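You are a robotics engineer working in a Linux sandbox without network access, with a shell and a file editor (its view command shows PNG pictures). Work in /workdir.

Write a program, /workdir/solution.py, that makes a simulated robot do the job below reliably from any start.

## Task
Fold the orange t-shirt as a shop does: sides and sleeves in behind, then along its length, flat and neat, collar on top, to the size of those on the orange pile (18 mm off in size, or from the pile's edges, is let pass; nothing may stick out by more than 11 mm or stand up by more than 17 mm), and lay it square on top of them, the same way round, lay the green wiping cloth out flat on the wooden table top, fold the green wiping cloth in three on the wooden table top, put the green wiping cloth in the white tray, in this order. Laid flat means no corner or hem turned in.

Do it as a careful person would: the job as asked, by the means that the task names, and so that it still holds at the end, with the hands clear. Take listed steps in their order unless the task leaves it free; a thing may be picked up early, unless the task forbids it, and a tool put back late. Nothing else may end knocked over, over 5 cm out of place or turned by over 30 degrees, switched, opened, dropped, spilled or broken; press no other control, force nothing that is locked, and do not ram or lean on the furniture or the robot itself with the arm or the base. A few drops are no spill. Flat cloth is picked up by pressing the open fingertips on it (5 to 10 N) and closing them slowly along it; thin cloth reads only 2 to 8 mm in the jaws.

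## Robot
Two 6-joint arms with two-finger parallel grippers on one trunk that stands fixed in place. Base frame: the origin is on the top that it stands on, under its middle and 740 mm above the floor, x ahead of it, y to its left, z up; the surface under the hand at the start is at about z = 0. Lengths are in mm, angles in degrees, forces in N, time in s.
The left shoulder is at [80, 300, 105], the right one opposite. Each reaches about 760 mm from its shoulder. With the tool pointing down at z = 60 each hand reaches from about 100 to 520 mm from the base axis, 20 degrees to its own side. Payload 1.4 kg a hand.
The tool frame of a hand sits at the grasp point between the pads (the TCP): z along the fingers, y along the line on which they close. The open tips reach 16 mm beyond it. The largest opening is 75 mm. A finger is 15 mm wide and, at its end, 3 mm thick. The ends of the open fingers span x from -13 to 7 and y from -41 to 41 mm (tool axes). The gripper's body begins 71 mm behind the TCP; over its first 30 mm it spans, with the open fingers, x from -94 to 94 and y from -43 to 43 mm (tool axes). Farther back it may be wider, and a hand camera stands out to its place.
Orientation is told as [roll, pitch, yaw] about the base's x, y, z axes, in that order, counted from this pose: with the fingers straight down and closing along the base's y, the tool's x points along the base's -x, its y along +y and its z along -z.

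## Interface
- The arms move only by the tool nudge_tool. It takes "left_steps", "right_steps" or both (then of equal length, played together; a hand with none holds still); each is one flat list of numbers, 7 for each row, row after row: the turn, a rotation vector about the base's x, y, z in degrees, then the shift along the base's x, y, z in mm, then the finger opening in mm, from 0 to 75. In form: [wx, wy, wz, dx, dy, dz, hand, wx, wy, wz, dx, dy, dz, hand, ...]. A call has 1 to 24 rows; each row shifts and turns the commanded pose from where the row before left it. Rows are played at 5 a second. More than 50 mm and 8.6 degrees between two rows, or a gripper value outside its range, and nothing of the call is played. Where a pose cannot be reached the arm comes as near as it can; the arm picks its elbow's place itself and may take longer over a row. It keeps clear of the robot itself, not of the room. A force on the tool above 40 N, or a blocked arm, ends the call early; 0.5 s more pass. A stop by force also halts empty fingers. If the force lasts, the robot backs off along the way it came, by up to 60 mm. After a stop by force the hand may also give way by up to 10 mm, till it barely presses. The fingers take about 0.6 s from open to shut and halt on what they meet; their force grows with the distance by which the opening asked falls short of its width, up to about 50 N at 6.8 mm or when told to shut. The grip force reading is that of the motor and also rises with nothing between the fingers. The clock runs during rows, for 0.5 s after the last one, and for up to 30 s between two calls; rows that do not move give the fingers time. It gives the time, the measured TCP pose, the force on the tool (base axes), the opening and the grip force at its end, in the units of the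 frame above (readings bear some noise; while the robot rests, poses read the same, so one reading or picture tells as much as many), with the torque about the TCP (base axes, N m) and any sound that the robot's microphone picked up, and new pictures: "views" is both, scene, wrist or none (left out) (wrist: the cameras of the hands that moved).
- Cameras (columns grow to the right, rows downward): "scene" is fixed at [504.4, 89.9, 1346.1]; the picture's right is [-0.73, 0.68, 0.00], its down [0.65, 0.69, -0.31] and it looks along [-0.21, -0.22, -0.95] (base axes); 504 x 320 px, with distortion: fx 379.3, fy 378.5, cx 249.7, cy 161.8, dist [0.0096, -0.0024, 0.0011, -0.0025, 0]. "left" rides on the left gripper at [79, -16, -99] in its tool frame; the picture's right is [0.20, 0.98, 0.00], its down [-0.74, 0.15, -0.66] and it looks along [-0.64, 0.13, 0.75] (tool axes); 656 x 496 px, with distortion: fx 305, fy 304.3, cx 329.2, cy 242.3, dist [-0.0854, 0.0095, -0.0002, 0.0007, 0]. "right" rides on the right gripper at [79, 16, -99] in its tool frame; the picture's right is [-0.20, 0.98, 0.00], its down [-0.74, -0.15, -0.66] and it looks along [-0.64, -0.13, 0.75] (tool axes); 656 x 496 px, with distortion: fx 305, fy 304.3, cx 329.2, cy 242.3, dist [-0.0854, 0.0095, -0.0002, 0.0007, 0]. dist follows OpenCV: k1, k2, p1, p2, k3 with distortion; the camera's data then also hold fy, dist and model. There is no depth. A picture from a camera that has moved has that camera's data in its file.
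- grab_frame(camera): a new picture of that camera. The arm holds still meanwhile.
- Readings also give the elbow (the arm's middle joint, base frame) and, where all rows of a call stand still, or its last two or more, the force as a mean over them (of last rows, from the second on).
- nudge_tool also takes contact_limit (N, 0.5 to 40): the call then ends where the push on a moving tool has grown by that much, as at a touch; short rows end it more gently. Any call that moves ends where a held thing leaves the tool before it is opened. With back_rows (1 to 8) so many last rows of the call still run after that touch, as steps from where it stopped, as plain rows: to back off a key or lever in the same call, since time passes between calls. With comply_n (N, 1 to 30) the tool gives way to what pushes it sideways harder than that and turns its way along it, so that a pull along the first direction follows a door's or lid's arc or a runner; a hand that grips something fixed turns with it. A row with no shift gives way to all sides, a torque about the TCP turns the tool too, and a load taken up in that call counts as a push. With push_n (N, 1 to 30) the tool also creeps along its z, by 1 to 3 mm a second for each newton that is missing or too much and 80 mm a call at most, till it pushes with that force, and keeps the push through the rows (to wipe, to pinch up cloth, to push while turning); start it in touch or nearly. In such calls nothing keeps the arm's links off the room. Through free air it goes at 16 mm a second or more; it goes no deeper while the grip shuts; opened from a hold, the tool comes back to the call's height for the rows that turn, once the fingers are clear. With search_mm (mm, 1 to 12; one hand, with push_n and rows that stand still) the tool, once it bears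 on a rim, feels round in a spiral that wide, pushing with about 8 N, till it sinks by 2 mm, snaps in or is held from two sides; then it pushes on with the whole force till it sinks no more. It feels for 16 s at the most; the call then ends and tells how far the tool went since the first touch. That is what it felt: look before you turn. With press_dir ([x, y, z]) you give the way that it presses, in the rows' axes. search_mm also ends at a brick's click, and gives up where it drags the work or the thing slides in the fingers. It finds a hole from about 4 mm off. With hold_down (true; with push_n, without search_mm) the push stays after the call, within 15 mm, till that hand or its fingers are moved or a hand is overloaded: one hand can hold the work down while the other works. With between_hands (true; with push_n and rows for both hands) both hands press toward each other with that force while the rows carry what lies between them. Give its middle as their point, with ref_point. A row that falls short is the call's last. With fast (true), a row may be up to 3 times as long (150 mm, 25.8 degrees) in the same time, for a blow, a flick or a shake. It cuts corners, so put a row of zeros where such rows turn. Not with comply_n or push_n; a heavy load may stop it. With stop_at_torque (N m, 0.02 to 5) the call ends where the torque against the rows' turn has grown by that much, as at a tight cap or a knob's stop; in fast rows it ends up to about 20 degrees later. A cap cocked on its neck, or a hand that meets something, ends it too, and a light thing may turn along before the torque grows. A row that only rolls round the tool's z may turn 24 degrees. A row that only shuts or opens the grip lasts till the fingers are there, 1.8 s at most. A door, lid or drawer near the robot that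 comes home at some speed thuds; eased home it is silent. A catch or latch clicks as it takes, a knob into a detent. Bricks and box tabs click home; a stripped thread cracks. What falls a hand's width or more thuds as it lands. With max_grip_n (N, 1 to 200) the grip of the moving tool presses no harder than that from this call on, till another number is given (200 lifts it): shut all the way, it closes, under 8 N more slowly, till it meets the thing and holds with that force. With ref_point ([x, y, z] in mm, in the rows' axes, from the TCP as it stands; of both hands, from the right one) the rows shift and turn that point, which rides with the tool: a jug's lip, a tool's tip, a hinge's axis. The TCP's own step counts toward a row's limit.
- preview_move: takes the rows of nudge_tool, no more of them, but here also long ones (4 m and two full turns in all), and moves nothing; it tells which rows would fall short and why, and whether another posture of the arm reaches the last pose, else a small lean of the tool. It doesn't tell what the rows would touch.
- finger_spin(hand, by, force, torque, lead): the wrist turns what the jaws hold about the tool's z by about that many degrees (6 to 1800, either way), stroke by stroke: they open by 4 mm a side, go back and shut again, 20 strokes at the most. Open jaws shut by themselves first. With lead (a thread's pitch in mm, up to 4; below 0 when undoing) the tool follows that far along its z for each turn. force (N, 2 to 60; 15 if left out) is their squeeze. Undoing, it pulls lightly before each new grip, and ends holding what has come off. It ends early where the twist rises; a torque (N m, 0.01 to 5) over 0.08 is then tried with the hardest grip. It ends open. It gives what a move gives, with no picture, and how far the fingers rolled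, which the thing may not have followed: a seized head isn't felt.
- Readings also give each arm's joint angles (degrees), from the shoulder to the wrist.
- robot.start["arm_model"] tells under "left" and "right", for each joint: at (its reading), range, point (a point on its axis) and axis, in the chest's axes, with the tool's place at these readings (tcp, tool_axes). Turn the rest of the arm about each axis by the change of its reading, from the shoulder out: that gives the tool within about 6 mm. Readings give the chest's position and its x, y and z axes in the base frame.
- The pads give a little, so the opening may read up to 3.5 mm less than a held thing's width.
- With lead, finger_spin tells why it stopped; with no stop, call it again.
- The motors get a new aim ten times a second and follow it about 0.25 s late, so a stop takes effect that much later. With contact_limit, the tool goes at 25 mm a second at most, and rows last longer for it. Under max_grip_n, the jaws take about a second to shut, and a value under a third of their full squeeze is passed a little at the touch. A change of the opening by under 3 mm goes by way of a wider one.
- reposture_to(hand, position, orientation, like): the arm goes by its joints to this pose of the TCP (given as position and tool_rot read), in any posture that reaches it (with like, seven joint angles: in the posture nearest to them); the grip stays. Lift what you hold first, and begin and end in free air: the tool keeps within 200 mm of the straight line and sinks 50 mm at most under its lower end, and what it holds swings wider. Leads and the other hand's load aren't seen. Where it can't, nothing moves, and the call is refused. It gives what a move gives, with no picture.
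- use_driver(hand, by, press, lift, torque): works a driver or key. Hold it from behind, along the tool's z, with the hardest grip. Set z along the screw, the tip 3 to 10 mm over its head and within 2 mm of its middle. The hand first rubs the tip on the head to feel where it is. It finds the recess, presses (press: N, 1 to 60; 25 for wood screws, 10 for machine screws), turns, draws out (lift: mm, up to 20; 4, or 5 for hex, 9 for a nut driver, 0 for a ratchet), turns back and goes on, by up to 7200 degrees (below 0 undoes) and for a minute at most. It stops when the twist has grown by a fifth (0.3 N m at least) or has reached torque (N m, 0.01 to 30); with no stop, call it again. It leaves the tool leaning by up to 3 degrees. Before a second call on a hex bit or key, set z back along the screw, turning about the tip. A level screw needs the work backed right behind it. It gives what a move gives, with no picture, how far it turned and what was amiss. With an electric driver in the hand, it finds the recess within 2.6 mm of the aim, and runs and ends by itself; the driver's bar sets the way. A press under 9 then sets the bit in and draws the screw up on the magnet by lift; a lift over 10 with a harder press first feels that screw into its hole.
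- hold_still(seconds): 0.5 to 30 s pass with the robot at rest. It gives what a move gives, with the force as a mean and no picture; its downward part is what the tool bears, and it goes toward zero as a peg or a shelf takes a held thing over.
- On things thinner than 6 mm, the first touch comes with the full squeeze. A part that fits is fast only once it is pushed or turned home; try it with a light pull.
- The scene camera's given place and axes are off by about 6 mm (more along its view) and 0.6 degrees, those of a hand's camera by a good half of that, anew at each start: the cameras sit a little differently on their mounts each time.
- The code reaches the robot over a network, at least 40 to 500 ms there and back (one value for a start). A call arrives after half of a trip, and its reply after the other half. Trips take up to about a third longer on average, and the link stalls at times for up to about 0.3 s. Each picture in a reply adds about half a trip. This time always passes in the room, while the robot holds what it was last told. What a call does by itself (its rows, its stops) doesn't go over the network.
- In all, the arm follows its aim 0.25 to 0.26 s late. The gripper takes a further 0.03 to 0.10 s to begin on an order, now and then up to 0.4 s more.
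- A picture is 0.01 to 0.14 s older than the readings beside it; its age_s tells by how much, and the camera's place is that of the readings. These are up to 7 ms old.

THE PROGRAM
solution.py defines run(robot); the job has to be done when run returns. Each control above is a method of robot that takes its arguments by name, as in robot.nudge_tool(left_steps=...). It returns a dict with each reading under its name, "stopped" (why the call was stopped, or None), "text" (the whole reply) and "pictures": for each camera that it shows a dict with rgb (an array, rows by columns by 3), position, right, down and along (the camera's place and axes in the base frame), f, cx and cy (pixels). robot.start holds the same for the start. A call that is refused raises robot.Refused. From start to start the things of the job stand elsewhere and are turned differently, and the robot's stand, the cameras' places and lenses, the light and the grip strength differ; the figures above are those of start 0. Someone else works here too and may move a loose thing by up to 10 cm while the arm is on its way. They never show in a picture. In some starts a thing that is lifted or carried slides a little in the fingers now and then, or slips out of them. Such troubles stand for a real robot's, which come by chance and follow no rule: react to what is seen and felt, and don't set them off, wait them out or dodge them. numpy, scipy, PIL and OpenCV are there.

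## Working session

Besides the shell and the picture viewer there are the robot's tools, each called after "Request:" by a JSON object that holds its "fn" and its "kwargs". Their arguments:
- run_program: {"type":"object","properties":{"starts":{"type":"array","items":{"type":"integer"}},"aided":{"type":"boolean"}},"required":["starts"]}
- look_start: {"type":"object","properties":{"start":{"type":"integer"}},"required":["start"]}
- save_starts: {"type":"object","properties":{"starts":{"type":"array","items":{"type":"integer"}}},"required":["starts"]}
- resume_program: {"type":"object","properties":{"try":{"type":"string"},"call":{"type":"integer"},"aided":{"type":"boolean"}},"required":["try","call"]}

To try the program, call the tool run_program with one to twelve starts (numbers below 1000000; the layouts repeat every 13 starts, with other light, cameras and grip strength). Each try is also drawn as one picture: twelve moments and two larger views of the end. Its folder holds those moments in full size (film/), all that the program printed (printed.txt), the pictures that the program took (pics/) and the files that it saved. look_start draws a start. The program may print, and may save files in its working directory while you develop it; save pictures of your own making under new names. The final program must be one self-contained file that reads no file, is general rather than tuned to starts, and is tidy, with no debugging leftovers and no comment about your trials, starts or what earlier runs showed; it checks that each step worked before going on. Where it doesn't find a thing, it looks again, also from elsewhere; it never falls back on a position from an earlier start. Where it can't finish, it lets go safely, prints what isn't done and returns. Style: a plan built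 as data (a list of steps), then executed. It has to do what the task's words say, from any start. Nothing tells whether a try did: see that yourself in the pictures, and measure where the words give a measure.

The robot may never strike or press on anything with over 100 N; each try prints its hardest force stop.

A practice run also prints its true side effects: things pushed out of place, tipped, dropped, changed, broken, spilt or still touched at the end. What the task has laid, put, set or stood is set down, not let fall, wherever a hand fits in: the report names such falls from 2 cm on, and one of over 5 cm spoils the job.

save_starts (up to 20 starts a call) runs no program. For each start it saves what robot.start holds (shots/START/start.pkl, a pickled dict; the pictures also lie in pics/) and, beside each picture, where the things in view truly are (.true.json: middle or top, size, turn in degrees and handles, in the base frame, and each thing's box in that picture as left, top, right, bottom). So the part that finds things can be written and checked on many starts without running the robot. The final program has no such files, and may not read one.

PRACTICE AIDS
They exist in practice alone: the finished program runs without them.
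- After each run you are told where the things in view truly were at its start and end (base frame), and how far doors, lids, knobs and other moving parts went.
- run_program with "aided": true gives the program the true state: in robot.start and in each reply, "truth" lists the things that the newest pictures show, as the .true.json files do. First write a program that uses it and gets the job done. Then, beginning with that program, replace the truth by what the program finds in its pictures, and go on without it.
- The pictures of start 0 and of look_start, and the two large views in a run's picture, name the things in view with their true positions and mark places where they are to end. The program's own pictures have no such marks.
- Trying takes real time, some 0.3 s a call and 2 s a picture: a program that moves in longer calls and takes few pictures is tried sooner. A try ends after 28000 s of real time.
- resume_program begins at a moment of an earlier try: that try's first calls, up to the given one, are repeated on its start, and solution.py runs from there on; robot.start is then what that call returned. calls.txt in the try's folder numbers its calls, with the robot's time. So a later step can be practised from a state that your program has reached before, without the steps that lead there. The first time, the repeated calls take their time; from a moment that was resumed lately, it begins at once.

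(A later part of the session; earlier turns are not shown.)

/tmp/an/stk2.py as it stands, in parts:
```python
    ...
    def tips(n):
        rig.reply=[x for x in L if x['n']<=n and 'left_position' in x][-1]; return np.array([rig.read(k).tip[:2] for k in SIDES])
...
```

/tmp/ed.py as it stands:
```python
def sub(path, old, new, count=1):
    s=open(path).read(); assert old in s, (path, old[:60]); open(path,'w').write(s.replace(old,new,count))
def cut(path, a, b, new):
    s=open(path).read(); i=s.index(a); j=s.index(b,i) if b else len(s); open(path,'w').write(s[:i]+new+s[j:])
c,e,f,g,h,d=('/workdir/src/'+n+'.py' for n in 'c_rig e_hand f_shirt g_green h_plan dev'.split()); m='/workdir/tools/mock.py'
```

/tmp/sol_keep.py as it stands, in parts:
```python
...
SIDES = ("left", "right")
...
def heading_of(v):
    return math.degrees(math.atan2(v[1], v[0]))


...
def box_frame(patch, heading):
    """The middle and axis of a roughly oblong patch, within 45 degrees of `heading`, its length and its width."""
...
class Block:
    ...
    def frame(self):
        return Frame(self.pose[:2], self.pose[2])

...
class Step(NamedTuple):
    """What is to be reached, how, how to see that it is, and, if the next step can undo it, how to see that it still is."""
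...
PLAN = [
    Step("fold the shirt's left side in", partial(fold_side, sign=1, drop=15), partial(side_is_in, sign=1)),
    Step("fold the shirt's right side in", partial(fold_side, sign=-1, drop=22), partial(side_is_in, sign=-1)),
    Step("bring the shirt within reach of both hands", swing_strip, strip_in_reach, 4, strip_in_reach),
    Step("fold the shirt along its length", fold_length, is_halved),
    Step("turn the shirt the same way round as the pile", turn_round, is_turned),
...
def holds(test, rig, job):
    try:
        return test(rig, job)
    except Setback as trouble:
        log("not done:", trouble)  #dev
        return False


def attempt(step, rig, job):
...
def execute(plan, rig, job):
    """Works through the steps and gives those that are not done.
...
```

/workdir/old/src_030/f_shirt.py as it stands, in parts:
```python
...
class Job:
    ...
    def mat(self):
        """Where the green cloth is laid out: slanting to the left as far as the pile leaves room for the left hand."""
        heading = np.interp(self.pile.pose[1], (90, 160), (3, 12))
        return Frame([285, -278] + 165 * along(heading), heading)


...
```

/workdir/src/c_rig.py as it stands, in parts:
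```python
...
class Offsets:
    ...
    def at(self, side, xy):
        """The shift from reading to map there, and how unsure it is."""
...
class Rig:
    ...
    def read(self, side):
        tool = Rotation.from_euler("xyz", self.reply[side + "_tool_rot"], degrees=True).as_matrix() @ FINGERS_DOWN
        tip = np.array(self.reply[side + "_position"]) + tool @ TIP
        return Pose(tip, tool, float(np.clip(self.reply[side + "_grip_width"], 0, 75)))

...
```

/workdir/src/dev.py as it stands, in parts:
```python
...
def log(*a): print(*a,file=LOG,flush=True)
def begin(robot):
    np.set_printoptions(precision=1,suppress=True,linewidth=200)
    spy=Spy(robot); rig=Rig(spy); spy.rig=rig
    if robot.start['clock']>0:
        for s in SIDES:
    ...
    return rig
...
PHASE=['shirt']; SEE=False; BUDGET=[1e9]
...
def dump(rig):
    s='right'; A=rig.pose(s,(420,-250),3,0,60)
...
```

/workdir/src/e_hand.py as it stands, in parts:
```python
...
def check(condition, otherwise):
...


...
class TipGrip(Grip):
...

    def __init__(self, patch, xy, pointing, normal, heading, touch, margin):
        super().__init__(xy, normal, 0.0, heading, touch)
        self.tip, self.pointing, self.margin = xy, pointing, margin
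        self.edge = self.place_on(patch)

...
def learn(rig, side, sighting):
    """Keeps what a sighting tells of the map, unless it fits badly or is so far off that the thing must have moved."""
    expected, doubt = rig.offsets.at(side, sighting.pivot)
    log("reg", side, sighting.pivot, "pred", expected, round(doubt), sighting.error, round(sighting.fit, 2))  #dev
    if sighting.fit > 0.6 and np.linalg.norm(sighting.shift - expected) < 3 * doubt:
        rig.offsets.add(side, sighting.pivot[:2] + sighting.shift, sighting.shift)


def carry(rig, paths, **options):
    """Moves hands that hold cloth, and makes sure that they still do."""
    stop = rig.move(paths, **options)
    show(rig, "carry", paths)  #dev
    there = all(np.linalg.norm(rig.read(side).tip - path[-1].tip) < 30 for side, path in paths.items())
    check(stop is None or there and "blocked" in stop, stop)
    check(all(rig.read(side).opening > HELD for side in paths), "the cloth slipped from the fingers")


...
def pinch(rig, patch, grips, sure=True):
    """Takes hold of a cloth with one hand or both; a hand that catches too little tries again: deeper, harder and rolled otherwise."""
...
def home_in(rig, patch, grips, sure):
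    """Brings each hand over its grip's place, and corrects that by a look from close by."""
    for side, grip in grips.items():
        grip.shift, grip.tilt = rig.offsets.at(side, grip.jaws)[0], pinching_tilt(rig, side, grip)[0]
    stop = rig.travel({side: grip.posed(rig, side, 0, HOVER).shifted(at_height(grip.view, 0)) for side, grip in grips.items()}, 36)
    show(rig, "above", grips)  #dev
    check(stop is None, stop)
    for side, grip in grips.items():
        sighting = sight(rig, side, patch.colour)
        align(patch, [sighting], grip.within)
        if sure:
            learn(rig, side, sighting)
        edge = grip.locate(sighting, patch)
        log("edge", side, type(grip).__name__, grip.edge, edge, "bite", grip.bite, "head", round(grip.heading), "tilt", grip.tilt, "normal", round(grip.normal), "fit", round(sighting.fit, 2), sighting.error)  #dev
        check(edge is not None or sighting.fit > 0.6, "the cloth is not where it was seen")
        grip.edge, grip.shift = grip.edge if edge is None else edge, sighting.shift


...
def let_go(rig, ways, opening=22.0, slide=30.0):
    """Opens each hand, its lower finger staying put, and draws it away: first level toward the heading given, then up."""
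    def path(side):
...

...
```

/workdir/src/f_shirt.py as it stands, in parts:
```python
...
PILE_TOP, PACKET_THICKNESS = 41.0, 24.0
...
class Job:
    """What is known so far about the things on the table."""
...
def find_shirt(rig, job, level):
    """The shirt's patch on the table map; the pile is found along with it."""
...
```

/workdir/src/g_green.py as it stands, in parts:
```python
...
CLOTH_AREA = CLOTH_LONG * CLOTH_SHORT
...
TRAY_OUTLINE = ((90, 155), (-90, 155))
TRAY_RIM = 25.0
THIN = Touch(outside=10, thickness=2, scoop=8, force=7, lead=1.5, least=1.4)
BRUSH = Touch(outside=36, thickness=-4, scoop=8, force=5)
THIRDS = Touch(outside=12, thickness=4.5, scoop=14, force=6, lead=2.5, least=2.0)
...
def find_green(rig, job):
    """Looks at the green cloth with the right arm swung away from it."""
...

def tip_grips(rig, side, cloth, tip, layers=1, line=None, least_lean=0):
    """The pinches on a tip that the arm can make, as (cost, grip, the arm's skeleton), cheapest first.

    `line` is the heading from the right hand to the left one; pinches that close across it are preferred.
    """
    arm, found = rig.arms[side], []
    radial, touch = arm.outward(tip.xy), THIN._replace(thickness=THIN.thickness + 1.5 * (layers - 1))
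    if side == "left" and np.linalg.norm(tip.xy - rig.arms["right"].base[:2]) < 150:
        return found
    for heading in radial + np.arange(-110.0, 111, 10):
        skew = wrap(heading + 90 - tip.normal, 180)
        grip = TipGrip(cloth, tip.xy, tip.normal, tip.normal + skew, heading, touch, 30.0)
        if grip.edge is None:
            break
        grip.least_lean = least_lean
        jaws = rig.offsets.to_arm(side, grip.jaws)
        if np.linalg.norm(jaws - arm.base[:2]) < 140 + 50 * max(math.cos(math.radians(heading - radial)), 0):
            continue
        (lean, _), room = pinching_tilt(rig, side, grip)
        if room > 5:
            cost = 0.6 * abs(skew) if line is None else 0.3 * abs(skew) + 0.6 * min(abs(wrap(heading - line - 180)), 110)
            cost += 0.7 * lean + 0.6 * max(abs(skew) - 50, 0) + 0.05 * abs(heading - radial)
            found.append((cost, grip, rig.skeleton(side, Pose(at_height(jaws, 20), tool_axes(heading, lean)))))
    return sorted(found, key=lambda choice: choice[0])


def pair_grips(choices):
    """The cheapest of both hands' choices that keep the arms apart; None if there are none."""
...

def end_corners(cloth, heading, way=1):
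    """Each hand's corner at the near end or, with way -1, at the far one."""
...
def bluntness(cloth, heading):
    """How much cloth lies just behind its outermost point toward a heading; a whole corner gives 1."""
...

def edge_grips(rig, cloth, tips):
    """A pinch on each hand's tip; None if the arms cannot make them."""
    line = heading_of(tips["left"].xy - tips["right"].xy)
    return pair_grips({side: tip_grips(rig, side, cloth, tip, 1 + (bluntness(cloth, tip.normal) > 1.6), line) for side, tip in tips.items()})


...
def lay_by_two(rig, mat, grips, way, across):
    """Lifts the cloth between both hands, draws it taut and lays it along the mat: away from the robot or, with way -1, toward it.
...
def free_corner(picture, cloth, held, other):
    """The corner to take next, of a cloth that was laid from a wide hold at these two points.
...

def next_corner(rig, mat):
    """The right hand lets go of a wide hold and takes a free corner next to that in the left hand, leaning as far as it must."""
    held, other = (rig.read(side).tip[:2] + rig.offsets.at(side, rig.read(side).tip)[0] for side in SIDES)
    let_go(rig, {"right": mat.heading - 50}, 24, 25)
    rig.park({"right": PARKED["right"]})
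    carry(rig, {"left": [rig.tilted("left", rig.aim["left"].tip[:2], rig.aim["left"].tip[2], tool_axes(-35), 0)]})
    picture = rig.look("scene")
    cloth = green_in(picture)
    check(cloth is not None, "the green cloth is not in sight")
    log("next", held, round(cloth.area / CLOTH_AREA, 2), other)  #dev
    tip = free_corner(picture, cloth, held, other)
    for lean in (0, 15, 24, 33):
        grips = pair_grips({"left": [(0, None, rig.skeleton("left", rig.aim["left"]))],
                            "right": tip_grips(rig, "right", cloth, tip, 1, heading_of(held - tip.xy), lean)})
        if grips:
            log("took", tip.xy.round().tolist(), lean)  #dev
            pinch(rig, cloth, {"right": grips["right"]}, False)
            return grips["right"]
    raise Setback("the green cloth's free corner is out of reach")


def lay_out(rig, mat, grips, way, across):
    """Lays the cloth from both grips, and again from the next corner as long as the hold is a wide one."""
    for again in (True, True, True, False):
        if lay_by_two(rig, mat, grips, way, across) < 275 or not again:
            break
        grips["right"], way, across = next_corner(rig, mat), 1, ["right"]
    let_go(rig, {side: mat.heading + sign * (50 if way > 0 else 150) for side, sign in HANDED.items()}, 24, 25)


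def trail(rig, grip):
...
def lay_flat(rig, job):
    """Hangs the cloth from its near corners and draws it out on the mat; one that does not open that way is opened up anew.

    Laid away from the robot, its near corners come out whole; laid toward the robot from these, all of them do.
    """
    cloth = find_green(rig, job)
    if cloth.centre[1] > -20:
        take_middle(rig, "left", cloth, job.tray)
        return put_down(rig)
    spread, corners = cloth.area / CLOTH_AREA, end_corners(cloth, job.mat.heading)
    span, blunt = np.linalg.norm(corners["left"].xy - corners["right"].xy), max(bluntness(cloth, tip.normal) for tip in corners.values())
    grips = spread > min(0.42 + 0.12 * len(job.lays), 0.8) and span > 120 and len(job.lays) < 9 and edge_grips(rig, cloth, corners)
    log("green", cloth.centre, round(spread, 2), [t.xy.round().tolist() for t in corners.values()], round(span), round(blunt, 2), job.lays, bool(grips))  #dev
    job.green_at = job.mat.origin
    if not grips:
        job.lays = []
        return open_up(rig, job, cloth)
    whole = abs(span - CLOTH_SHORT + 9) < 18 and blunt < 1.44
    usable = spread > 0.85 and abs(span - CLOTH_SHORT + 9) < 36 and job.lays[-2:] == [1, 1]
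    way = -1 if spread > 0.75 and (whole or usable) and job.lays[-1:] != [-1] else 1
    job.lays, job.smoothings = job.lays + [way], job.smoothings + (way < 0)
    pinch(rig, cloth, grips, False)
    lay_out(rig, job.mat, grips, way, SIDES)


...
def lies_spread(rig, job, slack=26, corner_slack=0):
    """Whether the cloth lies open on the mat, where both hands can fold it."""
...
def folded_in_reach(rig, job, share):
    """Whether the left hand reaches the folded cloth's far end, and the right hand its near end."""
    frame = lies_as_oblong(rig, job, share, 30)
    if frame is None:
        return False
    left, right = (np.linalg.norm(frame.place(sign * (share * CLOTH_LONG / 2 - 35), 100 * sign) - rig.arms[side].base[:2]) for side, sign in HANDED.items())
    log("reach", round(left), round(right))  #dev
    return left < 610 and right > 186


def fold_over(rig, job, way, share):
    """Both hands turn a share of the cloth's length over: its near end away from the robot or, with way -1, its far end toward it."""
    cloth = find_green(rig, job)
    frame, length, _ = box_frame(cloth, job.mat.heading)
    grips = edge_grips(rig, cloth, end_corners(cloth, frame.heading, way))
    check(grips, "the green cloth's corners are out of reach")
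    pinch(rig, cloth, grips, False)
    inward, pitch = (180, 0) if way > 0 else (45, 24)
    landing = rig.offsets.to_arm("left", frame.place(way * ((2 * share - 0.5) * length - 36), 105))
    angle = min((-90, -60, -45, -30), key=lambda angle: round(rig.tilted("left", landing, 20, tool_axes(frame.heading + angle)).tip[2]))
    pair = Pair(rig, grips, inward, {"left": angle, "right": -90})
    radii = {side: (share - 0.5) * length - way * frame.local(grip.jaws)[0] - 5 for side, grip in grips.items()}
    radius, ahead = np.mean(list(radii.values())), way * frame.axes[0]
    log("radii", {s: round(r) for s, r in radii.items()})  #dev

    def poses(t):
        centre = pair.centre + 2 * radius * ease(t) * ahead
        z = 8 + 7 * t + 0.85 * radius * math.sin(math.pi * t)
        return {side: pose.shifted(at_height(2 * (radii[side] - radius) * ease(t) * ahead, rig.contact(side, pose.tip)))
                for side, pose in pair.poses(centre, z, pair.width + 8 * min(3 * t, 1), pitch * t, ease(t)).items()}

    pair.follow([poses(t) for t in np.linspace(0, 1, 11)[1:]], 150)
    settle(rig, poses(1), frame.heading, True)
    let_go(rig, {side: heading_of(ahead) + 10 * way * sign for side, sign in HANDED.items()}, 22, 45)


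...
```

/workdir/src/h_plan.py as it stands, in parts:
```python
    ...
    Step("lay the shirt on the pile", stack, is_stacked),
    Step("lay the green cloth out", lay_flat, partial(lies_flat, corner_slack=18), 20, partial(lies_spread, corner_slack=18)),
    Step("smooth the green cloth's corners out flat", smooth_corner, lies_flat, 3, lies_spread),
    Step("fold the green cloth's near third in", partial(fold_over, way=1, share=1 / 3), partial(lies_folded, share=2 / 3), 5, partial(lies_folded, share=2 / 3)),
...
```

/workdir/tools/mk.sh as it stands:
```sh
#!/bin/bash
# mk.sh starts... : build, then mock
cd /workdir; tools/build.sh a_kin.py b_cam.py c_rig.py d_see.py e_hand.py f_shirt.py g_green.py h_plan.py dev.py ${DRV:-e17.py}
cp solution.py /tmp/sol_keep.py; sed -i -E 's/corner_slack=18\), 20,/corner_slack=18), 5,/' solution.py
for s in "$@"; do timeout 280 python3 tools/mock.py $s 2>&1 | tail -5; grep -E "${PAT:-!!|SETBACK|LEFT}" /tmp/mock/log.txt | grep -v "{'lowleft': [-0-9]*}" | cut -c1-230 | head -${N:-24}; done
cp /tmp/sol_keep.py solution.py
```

```bash
cd /workdir; cat > /tmp/p2.py <<'EOF'
exec(open('/tmp/ed.py').read())
sub(e,'.tip - path[-1].tip) < 30 for','.tip - path[-1].tip) < 60 for')
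sub(e,'''        check(edge is not None or sighting.fit > 0.6, "the cloth is not where it was seen")
''','''        expected, doubt = rig.offsets.at(side, sighting.pivot)
        near = np.linalg.norm(sighting.shift - expected) < 25 + 3 * doubt
        check(near and (edge is not None or sighting.fit > 0.6), "the cloth is not where it was seen")
''')
sub(g,'def tip_grips(rig, side, cloth, tip, layers=1, line=None, least_lean=0):','def tip_grips(rig, side, cloth, tip, layers=1, line=None, least_lean=0, margin=SAFE_BITE):')
sub(g,'heading, touch, 30.0)','heading, touch, margin)')
sub(g,'TRAY_RIM = 25.0\n','TRAY_RIM = 25.0\nSAFE_BITE, FINE_BITE = 30.0, 21.0\n')
sub(g,'''def edge_grips(rig, cloth, tips):
    """A pinch on each hand's tip; None if the arms cannot make them."""
    line = heading_of(tips["left"].xy - tips["right"].xy)
    return pair_grips({side: tip_grips(rig, side, cloth, tip, 1 + (bluntness(cloth, tip.normal) > 1.6), line) for side, tip in tips.items()})
''','''def edge_grips(rig, cloth, tips, margin):
    """A pinch on each hand's tip; None if the arms cannot make them."""
    line = heading_of(tips["left"].xy - tips["right"].xy)
    return pair_grips({side: tip_grips(rig, side, cloth, tip, 1 + (bluntness(cloth, tip.normal) > 1.6), line, margin=margin)
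                       for side, tip in tips.items()})
''')
sub(g,'''    grips = spread > min(0.42 + 0.12 * len(job.lays), 0.8) and span > 120 and len(job.lays) < 9 and edge_grips(rig, cloth, corners)
''','''    opening = spread > min(0.42 + 0.12 * len(job.lays), 0.8) and span > 120 and len(job.lays) < 9
    grips = opening and edge_grips(rig, cloth, corners, FINE_BITE if spread > 0.75 else SAFE_BITE)
''')
sub(g,'end_corners(cloth, frame.heading, way))','end_corners(cloth, frame.heading, way), FINE_BITE)')
sub(g,'return left < 610 and','return left < 592 and')
sub(g,'''def next_corner(rig, mat):
    """The right hand lets go of a wide hold and takes a free corner next to that in the left hand, leaning as far as it must."""
''','''def next_corner(rig, mat, by_tail):
    """The right hand lets go of a wide hold and takes a free corner next to that in the left hand, leaning as far as it must.

    Gives its grip; None if the left hand holds the cloth by its tail, and so pleats it that it cannot open.
    """
''')
sub(g,'''    tip = free_corner(picture, cloth, held, other)
''','''    if by_tail and 0.64 < cloth.area / CLOTH_AREA < 0.87:
        return None
    tip = free_corner(picture, cloth, held, other)
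''')
sub(g,'''    for again in (True, True, True, False):
        if lay_by_two(rig, mat, grips, way, across) < 275 or not again:
            break
        grips["right"], way, across = next_corner(rig, mat), 1, ["right"]
''','''    for again in (True, True, True, False):
        if lay_by_two(rig, mat, grips, way, across) < 275 or not again:
            break
        grips["right"], way, across = next_corner(rig, mat, "left" not in across and by_tail), 1, ["right"]
        if grips["right"] is None:
            return let_go(rig, {"left": mat.heading + 50}, 24, 25)
''')
sub(g,'"left" not in across and by_tail','by_tail')
sub(g,'''as long as the hold is a wide one."""
''','''as long as the hold is a wide one."""
    by_tail = not across
''')
sub(h,'partial(lies_flat, corner_slack=18), 20,','partial(lies_flat, corner_slack=18), 40,')
sub(h,'smooth_corner, lies_flat, 3,','smooth_corner, lies_flat, 1,')
EOF
python3 /tmp/p2.py; sed -i 's/corner_slack=18\\), 20,/corner_slack=18\\), 40,/' tools/mk.sh
cat > src/e20.py <<'EOF'


def unfold(rig,job):
    cloth=find_green(rig,job); frame=box_frame(cloth,job.mat.heading)[0]
    grips=edge_grips(rig,cloth,end_corners(cloth,frame.heading,-1),FINE_BITE); check(grips,'no grips')
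    pinch(rig,cloth,grips,False); job.lays=[-1]; lay_out(rig,job.mat,grips,-1,SIDES)
def run(robot):
    global FINE_BITE
    rig=begin(robot); job=Job(); BUDGET[0]=1230
    find_shirt(rig,job,3); dump(rig); rig.obstacles[job.pile]=PILE_TOP+40
    PHASE[0]='green'; log('ROUND',0); k=int(robot.start['pictures']['scene']['position'][0])%2
    loose=[PLAN[6]._replace(done=lambda r,j: j.lays[-1:]==[-1] and lies_spread(r,j,30,18),kept=None)]
    try:
        for n in range(20):
            FINE_BITE=(21.,16.)[k%2]; k+=1; log('VAR',FINE_BITE)
            left=execute(loose,rig,job) or execute([s._replace(tries=2) for s in PLAN[8:10]],rig,job); log('LEFT',[s.aim for s in left])
            if left: continue
            if time.time()-rig.robot.t0>1010 or os.getcwd()=='/tmp/mock':
                attempt(PLAN[10],rig,job); holds(PLAN[10].done,rig,job)
                if os.getcwd()=='/tmp/mock': attempt(Step('lay unfold',unfold,None),rig,job)
                return
            FINE_BITE=(21.,16.)[k%2]; log('VAR',FINE_BITE)
            attempt(Step('lay unfold',unfold,None),rig,job)
    except TimeUp: log('TIMEUP')
EOF
DRV=e20.py PAT='!!|SETBACK|LEFT|STEP|VAR' tools/mk.sh 0 8
```

```text
built
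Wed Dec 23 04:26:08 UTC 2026
    ~~~~~~^^^
  File "/workdir/tools/mock.py", line 94, in script
    if L and where('let_go'): w.gl=L['length']*(1-L['share']); w.green=put(Frame(L['frame'].place(L['way']*L['length']*L['share']/2,0),MAT.heading),box(w.gl,245))
                                                                                                                                       ^^^^^^^^^^^
AttributeError: 'NoneType' object has no attribute 'heading'
VAR 21.0
STEP lay the green cloth out call 8 t 11.9
STEP lay the green cloth out call 50 t 75.8
   !! {'raised': [629.0, -118.0, 54.0]}
STEP lay the green cloth out call 82 t 128.90000000000003
STEP fold the green cloth's near third in call 98 t 156.50000000000003
STEP bring the green cloth's far end within reach call 109 t 172.10000000000002
LEFT []
STEP fold the green cloth's far third in call 113 t 179.4
    ~~~~~~^^^
  File "/workdir/tools/mock.py", line 94, in script
    if L and where('let_go'): w.gl=L['length']*(1-L['share']); w.green=put(Frame(L['frame'].place(L['way']*L['length']*L['share']/2,0),MAT.heading),box(w.gl,245))
                                                                                                                                       ^^^^^^^^^^^
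AttributeError: 'NoneType' object has no attribute 'heading'
VAR 16.0
STEP lay the green cloth out call 8 t 11.9
STEP lay the green cloth out call 51 t 77.10000000000001
STEP lay the green cloth out call 65 t 100.2
   !! {'gap': 107, 'at': [[293.0, -154.0, -21.0], [327.0, -329.0, -6.0], [0.07, -0.23, -0.97]]}
   !! {'gap': 105, 'at': [[313.0, -147.0, -27.0], [349.0, -327.0, -8.0], [0.15, -0.2, -0.97]]}
   !! {'gap': 112, 'at': [[314.0, -156.0, -8.0], [350.0, -325.0, 1.0], [0.16, -0.25, -0.96]]}
STEP lay the green cloth out call 81 t 124.70000000000003
STEP fold the green cloth's near third in call 97 t 150.50000000000003
STEP bring the green cloth's far end within reach call 108 t 166.10000000000002
LEFT []
STEP fold the green cloth's far third in call 112 t 173.20000000000002
```

```bash
cd /workdir && ls && wc -l src/*.py && cat src/e20.py && cat tools/mk.sh tools/build.sh
```

```text
old
pics
runs
shots
solution.py
src
start0
tools
v
   165 src/a_kin.py
    61 src/b_cam.py
   273 src/c_rig.py
   332 src/d_see.py
   102 src/dev.py
    21 src/e10.py
    24 src/e11.py
    74 src/e12.py
    15 src/e13.py
    15 src/e14.py
    15 src/e15.py
     9 src/e16.py
    17 src/e17.py
    12 src/e18.py
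    14 src/e19.py
    56 src/e2.py
    24 src/e20.py
    40 src/e3.py
    40 src/e4.py
    69 src/e5.py
    47 src/e6.py
    12 src/e7.py
    67 src/e8.py
    15 src/e9.py
   425 src/e_hand.py
   287 src/f_shirt.py
   485 src/g_green.py
    77 src/h_plan.py
     1 src/var.py
    90 src/x1.py
   101 src/x2.py
  2985 total


def unfold(rig,job):
    cloth=find_green(rig,job); frame=box_frame(cloth,job.mat.heading)[0]
    grips=edge_grips(rig,cloth,end_corners(cloth,frame.heading,-1),FINE_BITE); check(grips,'no grips')
    pinch(rig,cloth,grips,False); job.lays=[-1]; lay_out(rig,job.mat,grips,-1,SIDES)
def run(robot):
    global FINE_BITE
    rig=begin(robot); job=Job(); BUDGET[0]=1230
    find_shirt(rig,job,3); dump(rig); rig.obstacles[job.pile]=PILE_TOP+40
    PHASE[0]='green'; log('ROUND',0); k=int(robot.start['pictures']['scene']['position'][0])%2
    loose=[PLAN[6]._replace(done=lambda r,j: j.lays[-1:]==[-1] and lies_spread(r,j,30,18),kept=None)]
    try:
        for n in range(20):
            FINE_BITE=(21.,16.)[k%2]; k+=1; log('VAR',FINE_BITE)
            left=execute(loose,rig,job) or execute([s._replace(tries=2) for s in PLAN[8:10]],rig,job); log('LEFT',[s.aim for s in left])
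            if left: continue
            if time.time()-rig.robot.t0>1010 or os.getcwd()=='/tmp/mock':
                attempt(PLAN[10],rig,job); holds(PLAN[10].done,rig,job)
                if os.getcwd()=='/tmp/mock': attempt(Step('lay unfold',unfold,None),rig,job)
                return
            FINE_BITE=(21.,16.)[k%2]; log('VAR',FINE_BITE)
            attempt(Step('lay unfold',unfold,None),rig,job)
    except TimeUp: log('TIMEUP')
#!/bin/bash
# mk.sh starts... : build, then mock
cd /workdir; tools/build.sh a_kin.py b_cam.py c_rig.py d_see.py e_hand.py f_shirt.py g_green.py h_plan.py dev.py ${DRV:-e17.py}
cp solution.py /tmp/sol_keep.py; sed -i -E 's/corner_slack=18\), 40,/corner_slack=18), 5,/' solution.py
for s in "$@"; do timeout 280 python3 tools/mock.py $s 2>&1 | tail -5; grep -E "${PAT:-!!|SETBACK|LEFT}" /tmp/mock/log.txt | grep -v "{'lowleft': [-0-9]*}" | cut -c1-230 | head -${N:-24}; done
cp /tmp/sol_keep.py solution.py
#!/bin/bash
# usage: build.sh files...  (concatenates src parts into solution.py)
cd /workdir/src; cat "$@" > ../solution.py; python3 -m py_compile ../solution.py && echo built; rm -rf ../__pycache__; date
```

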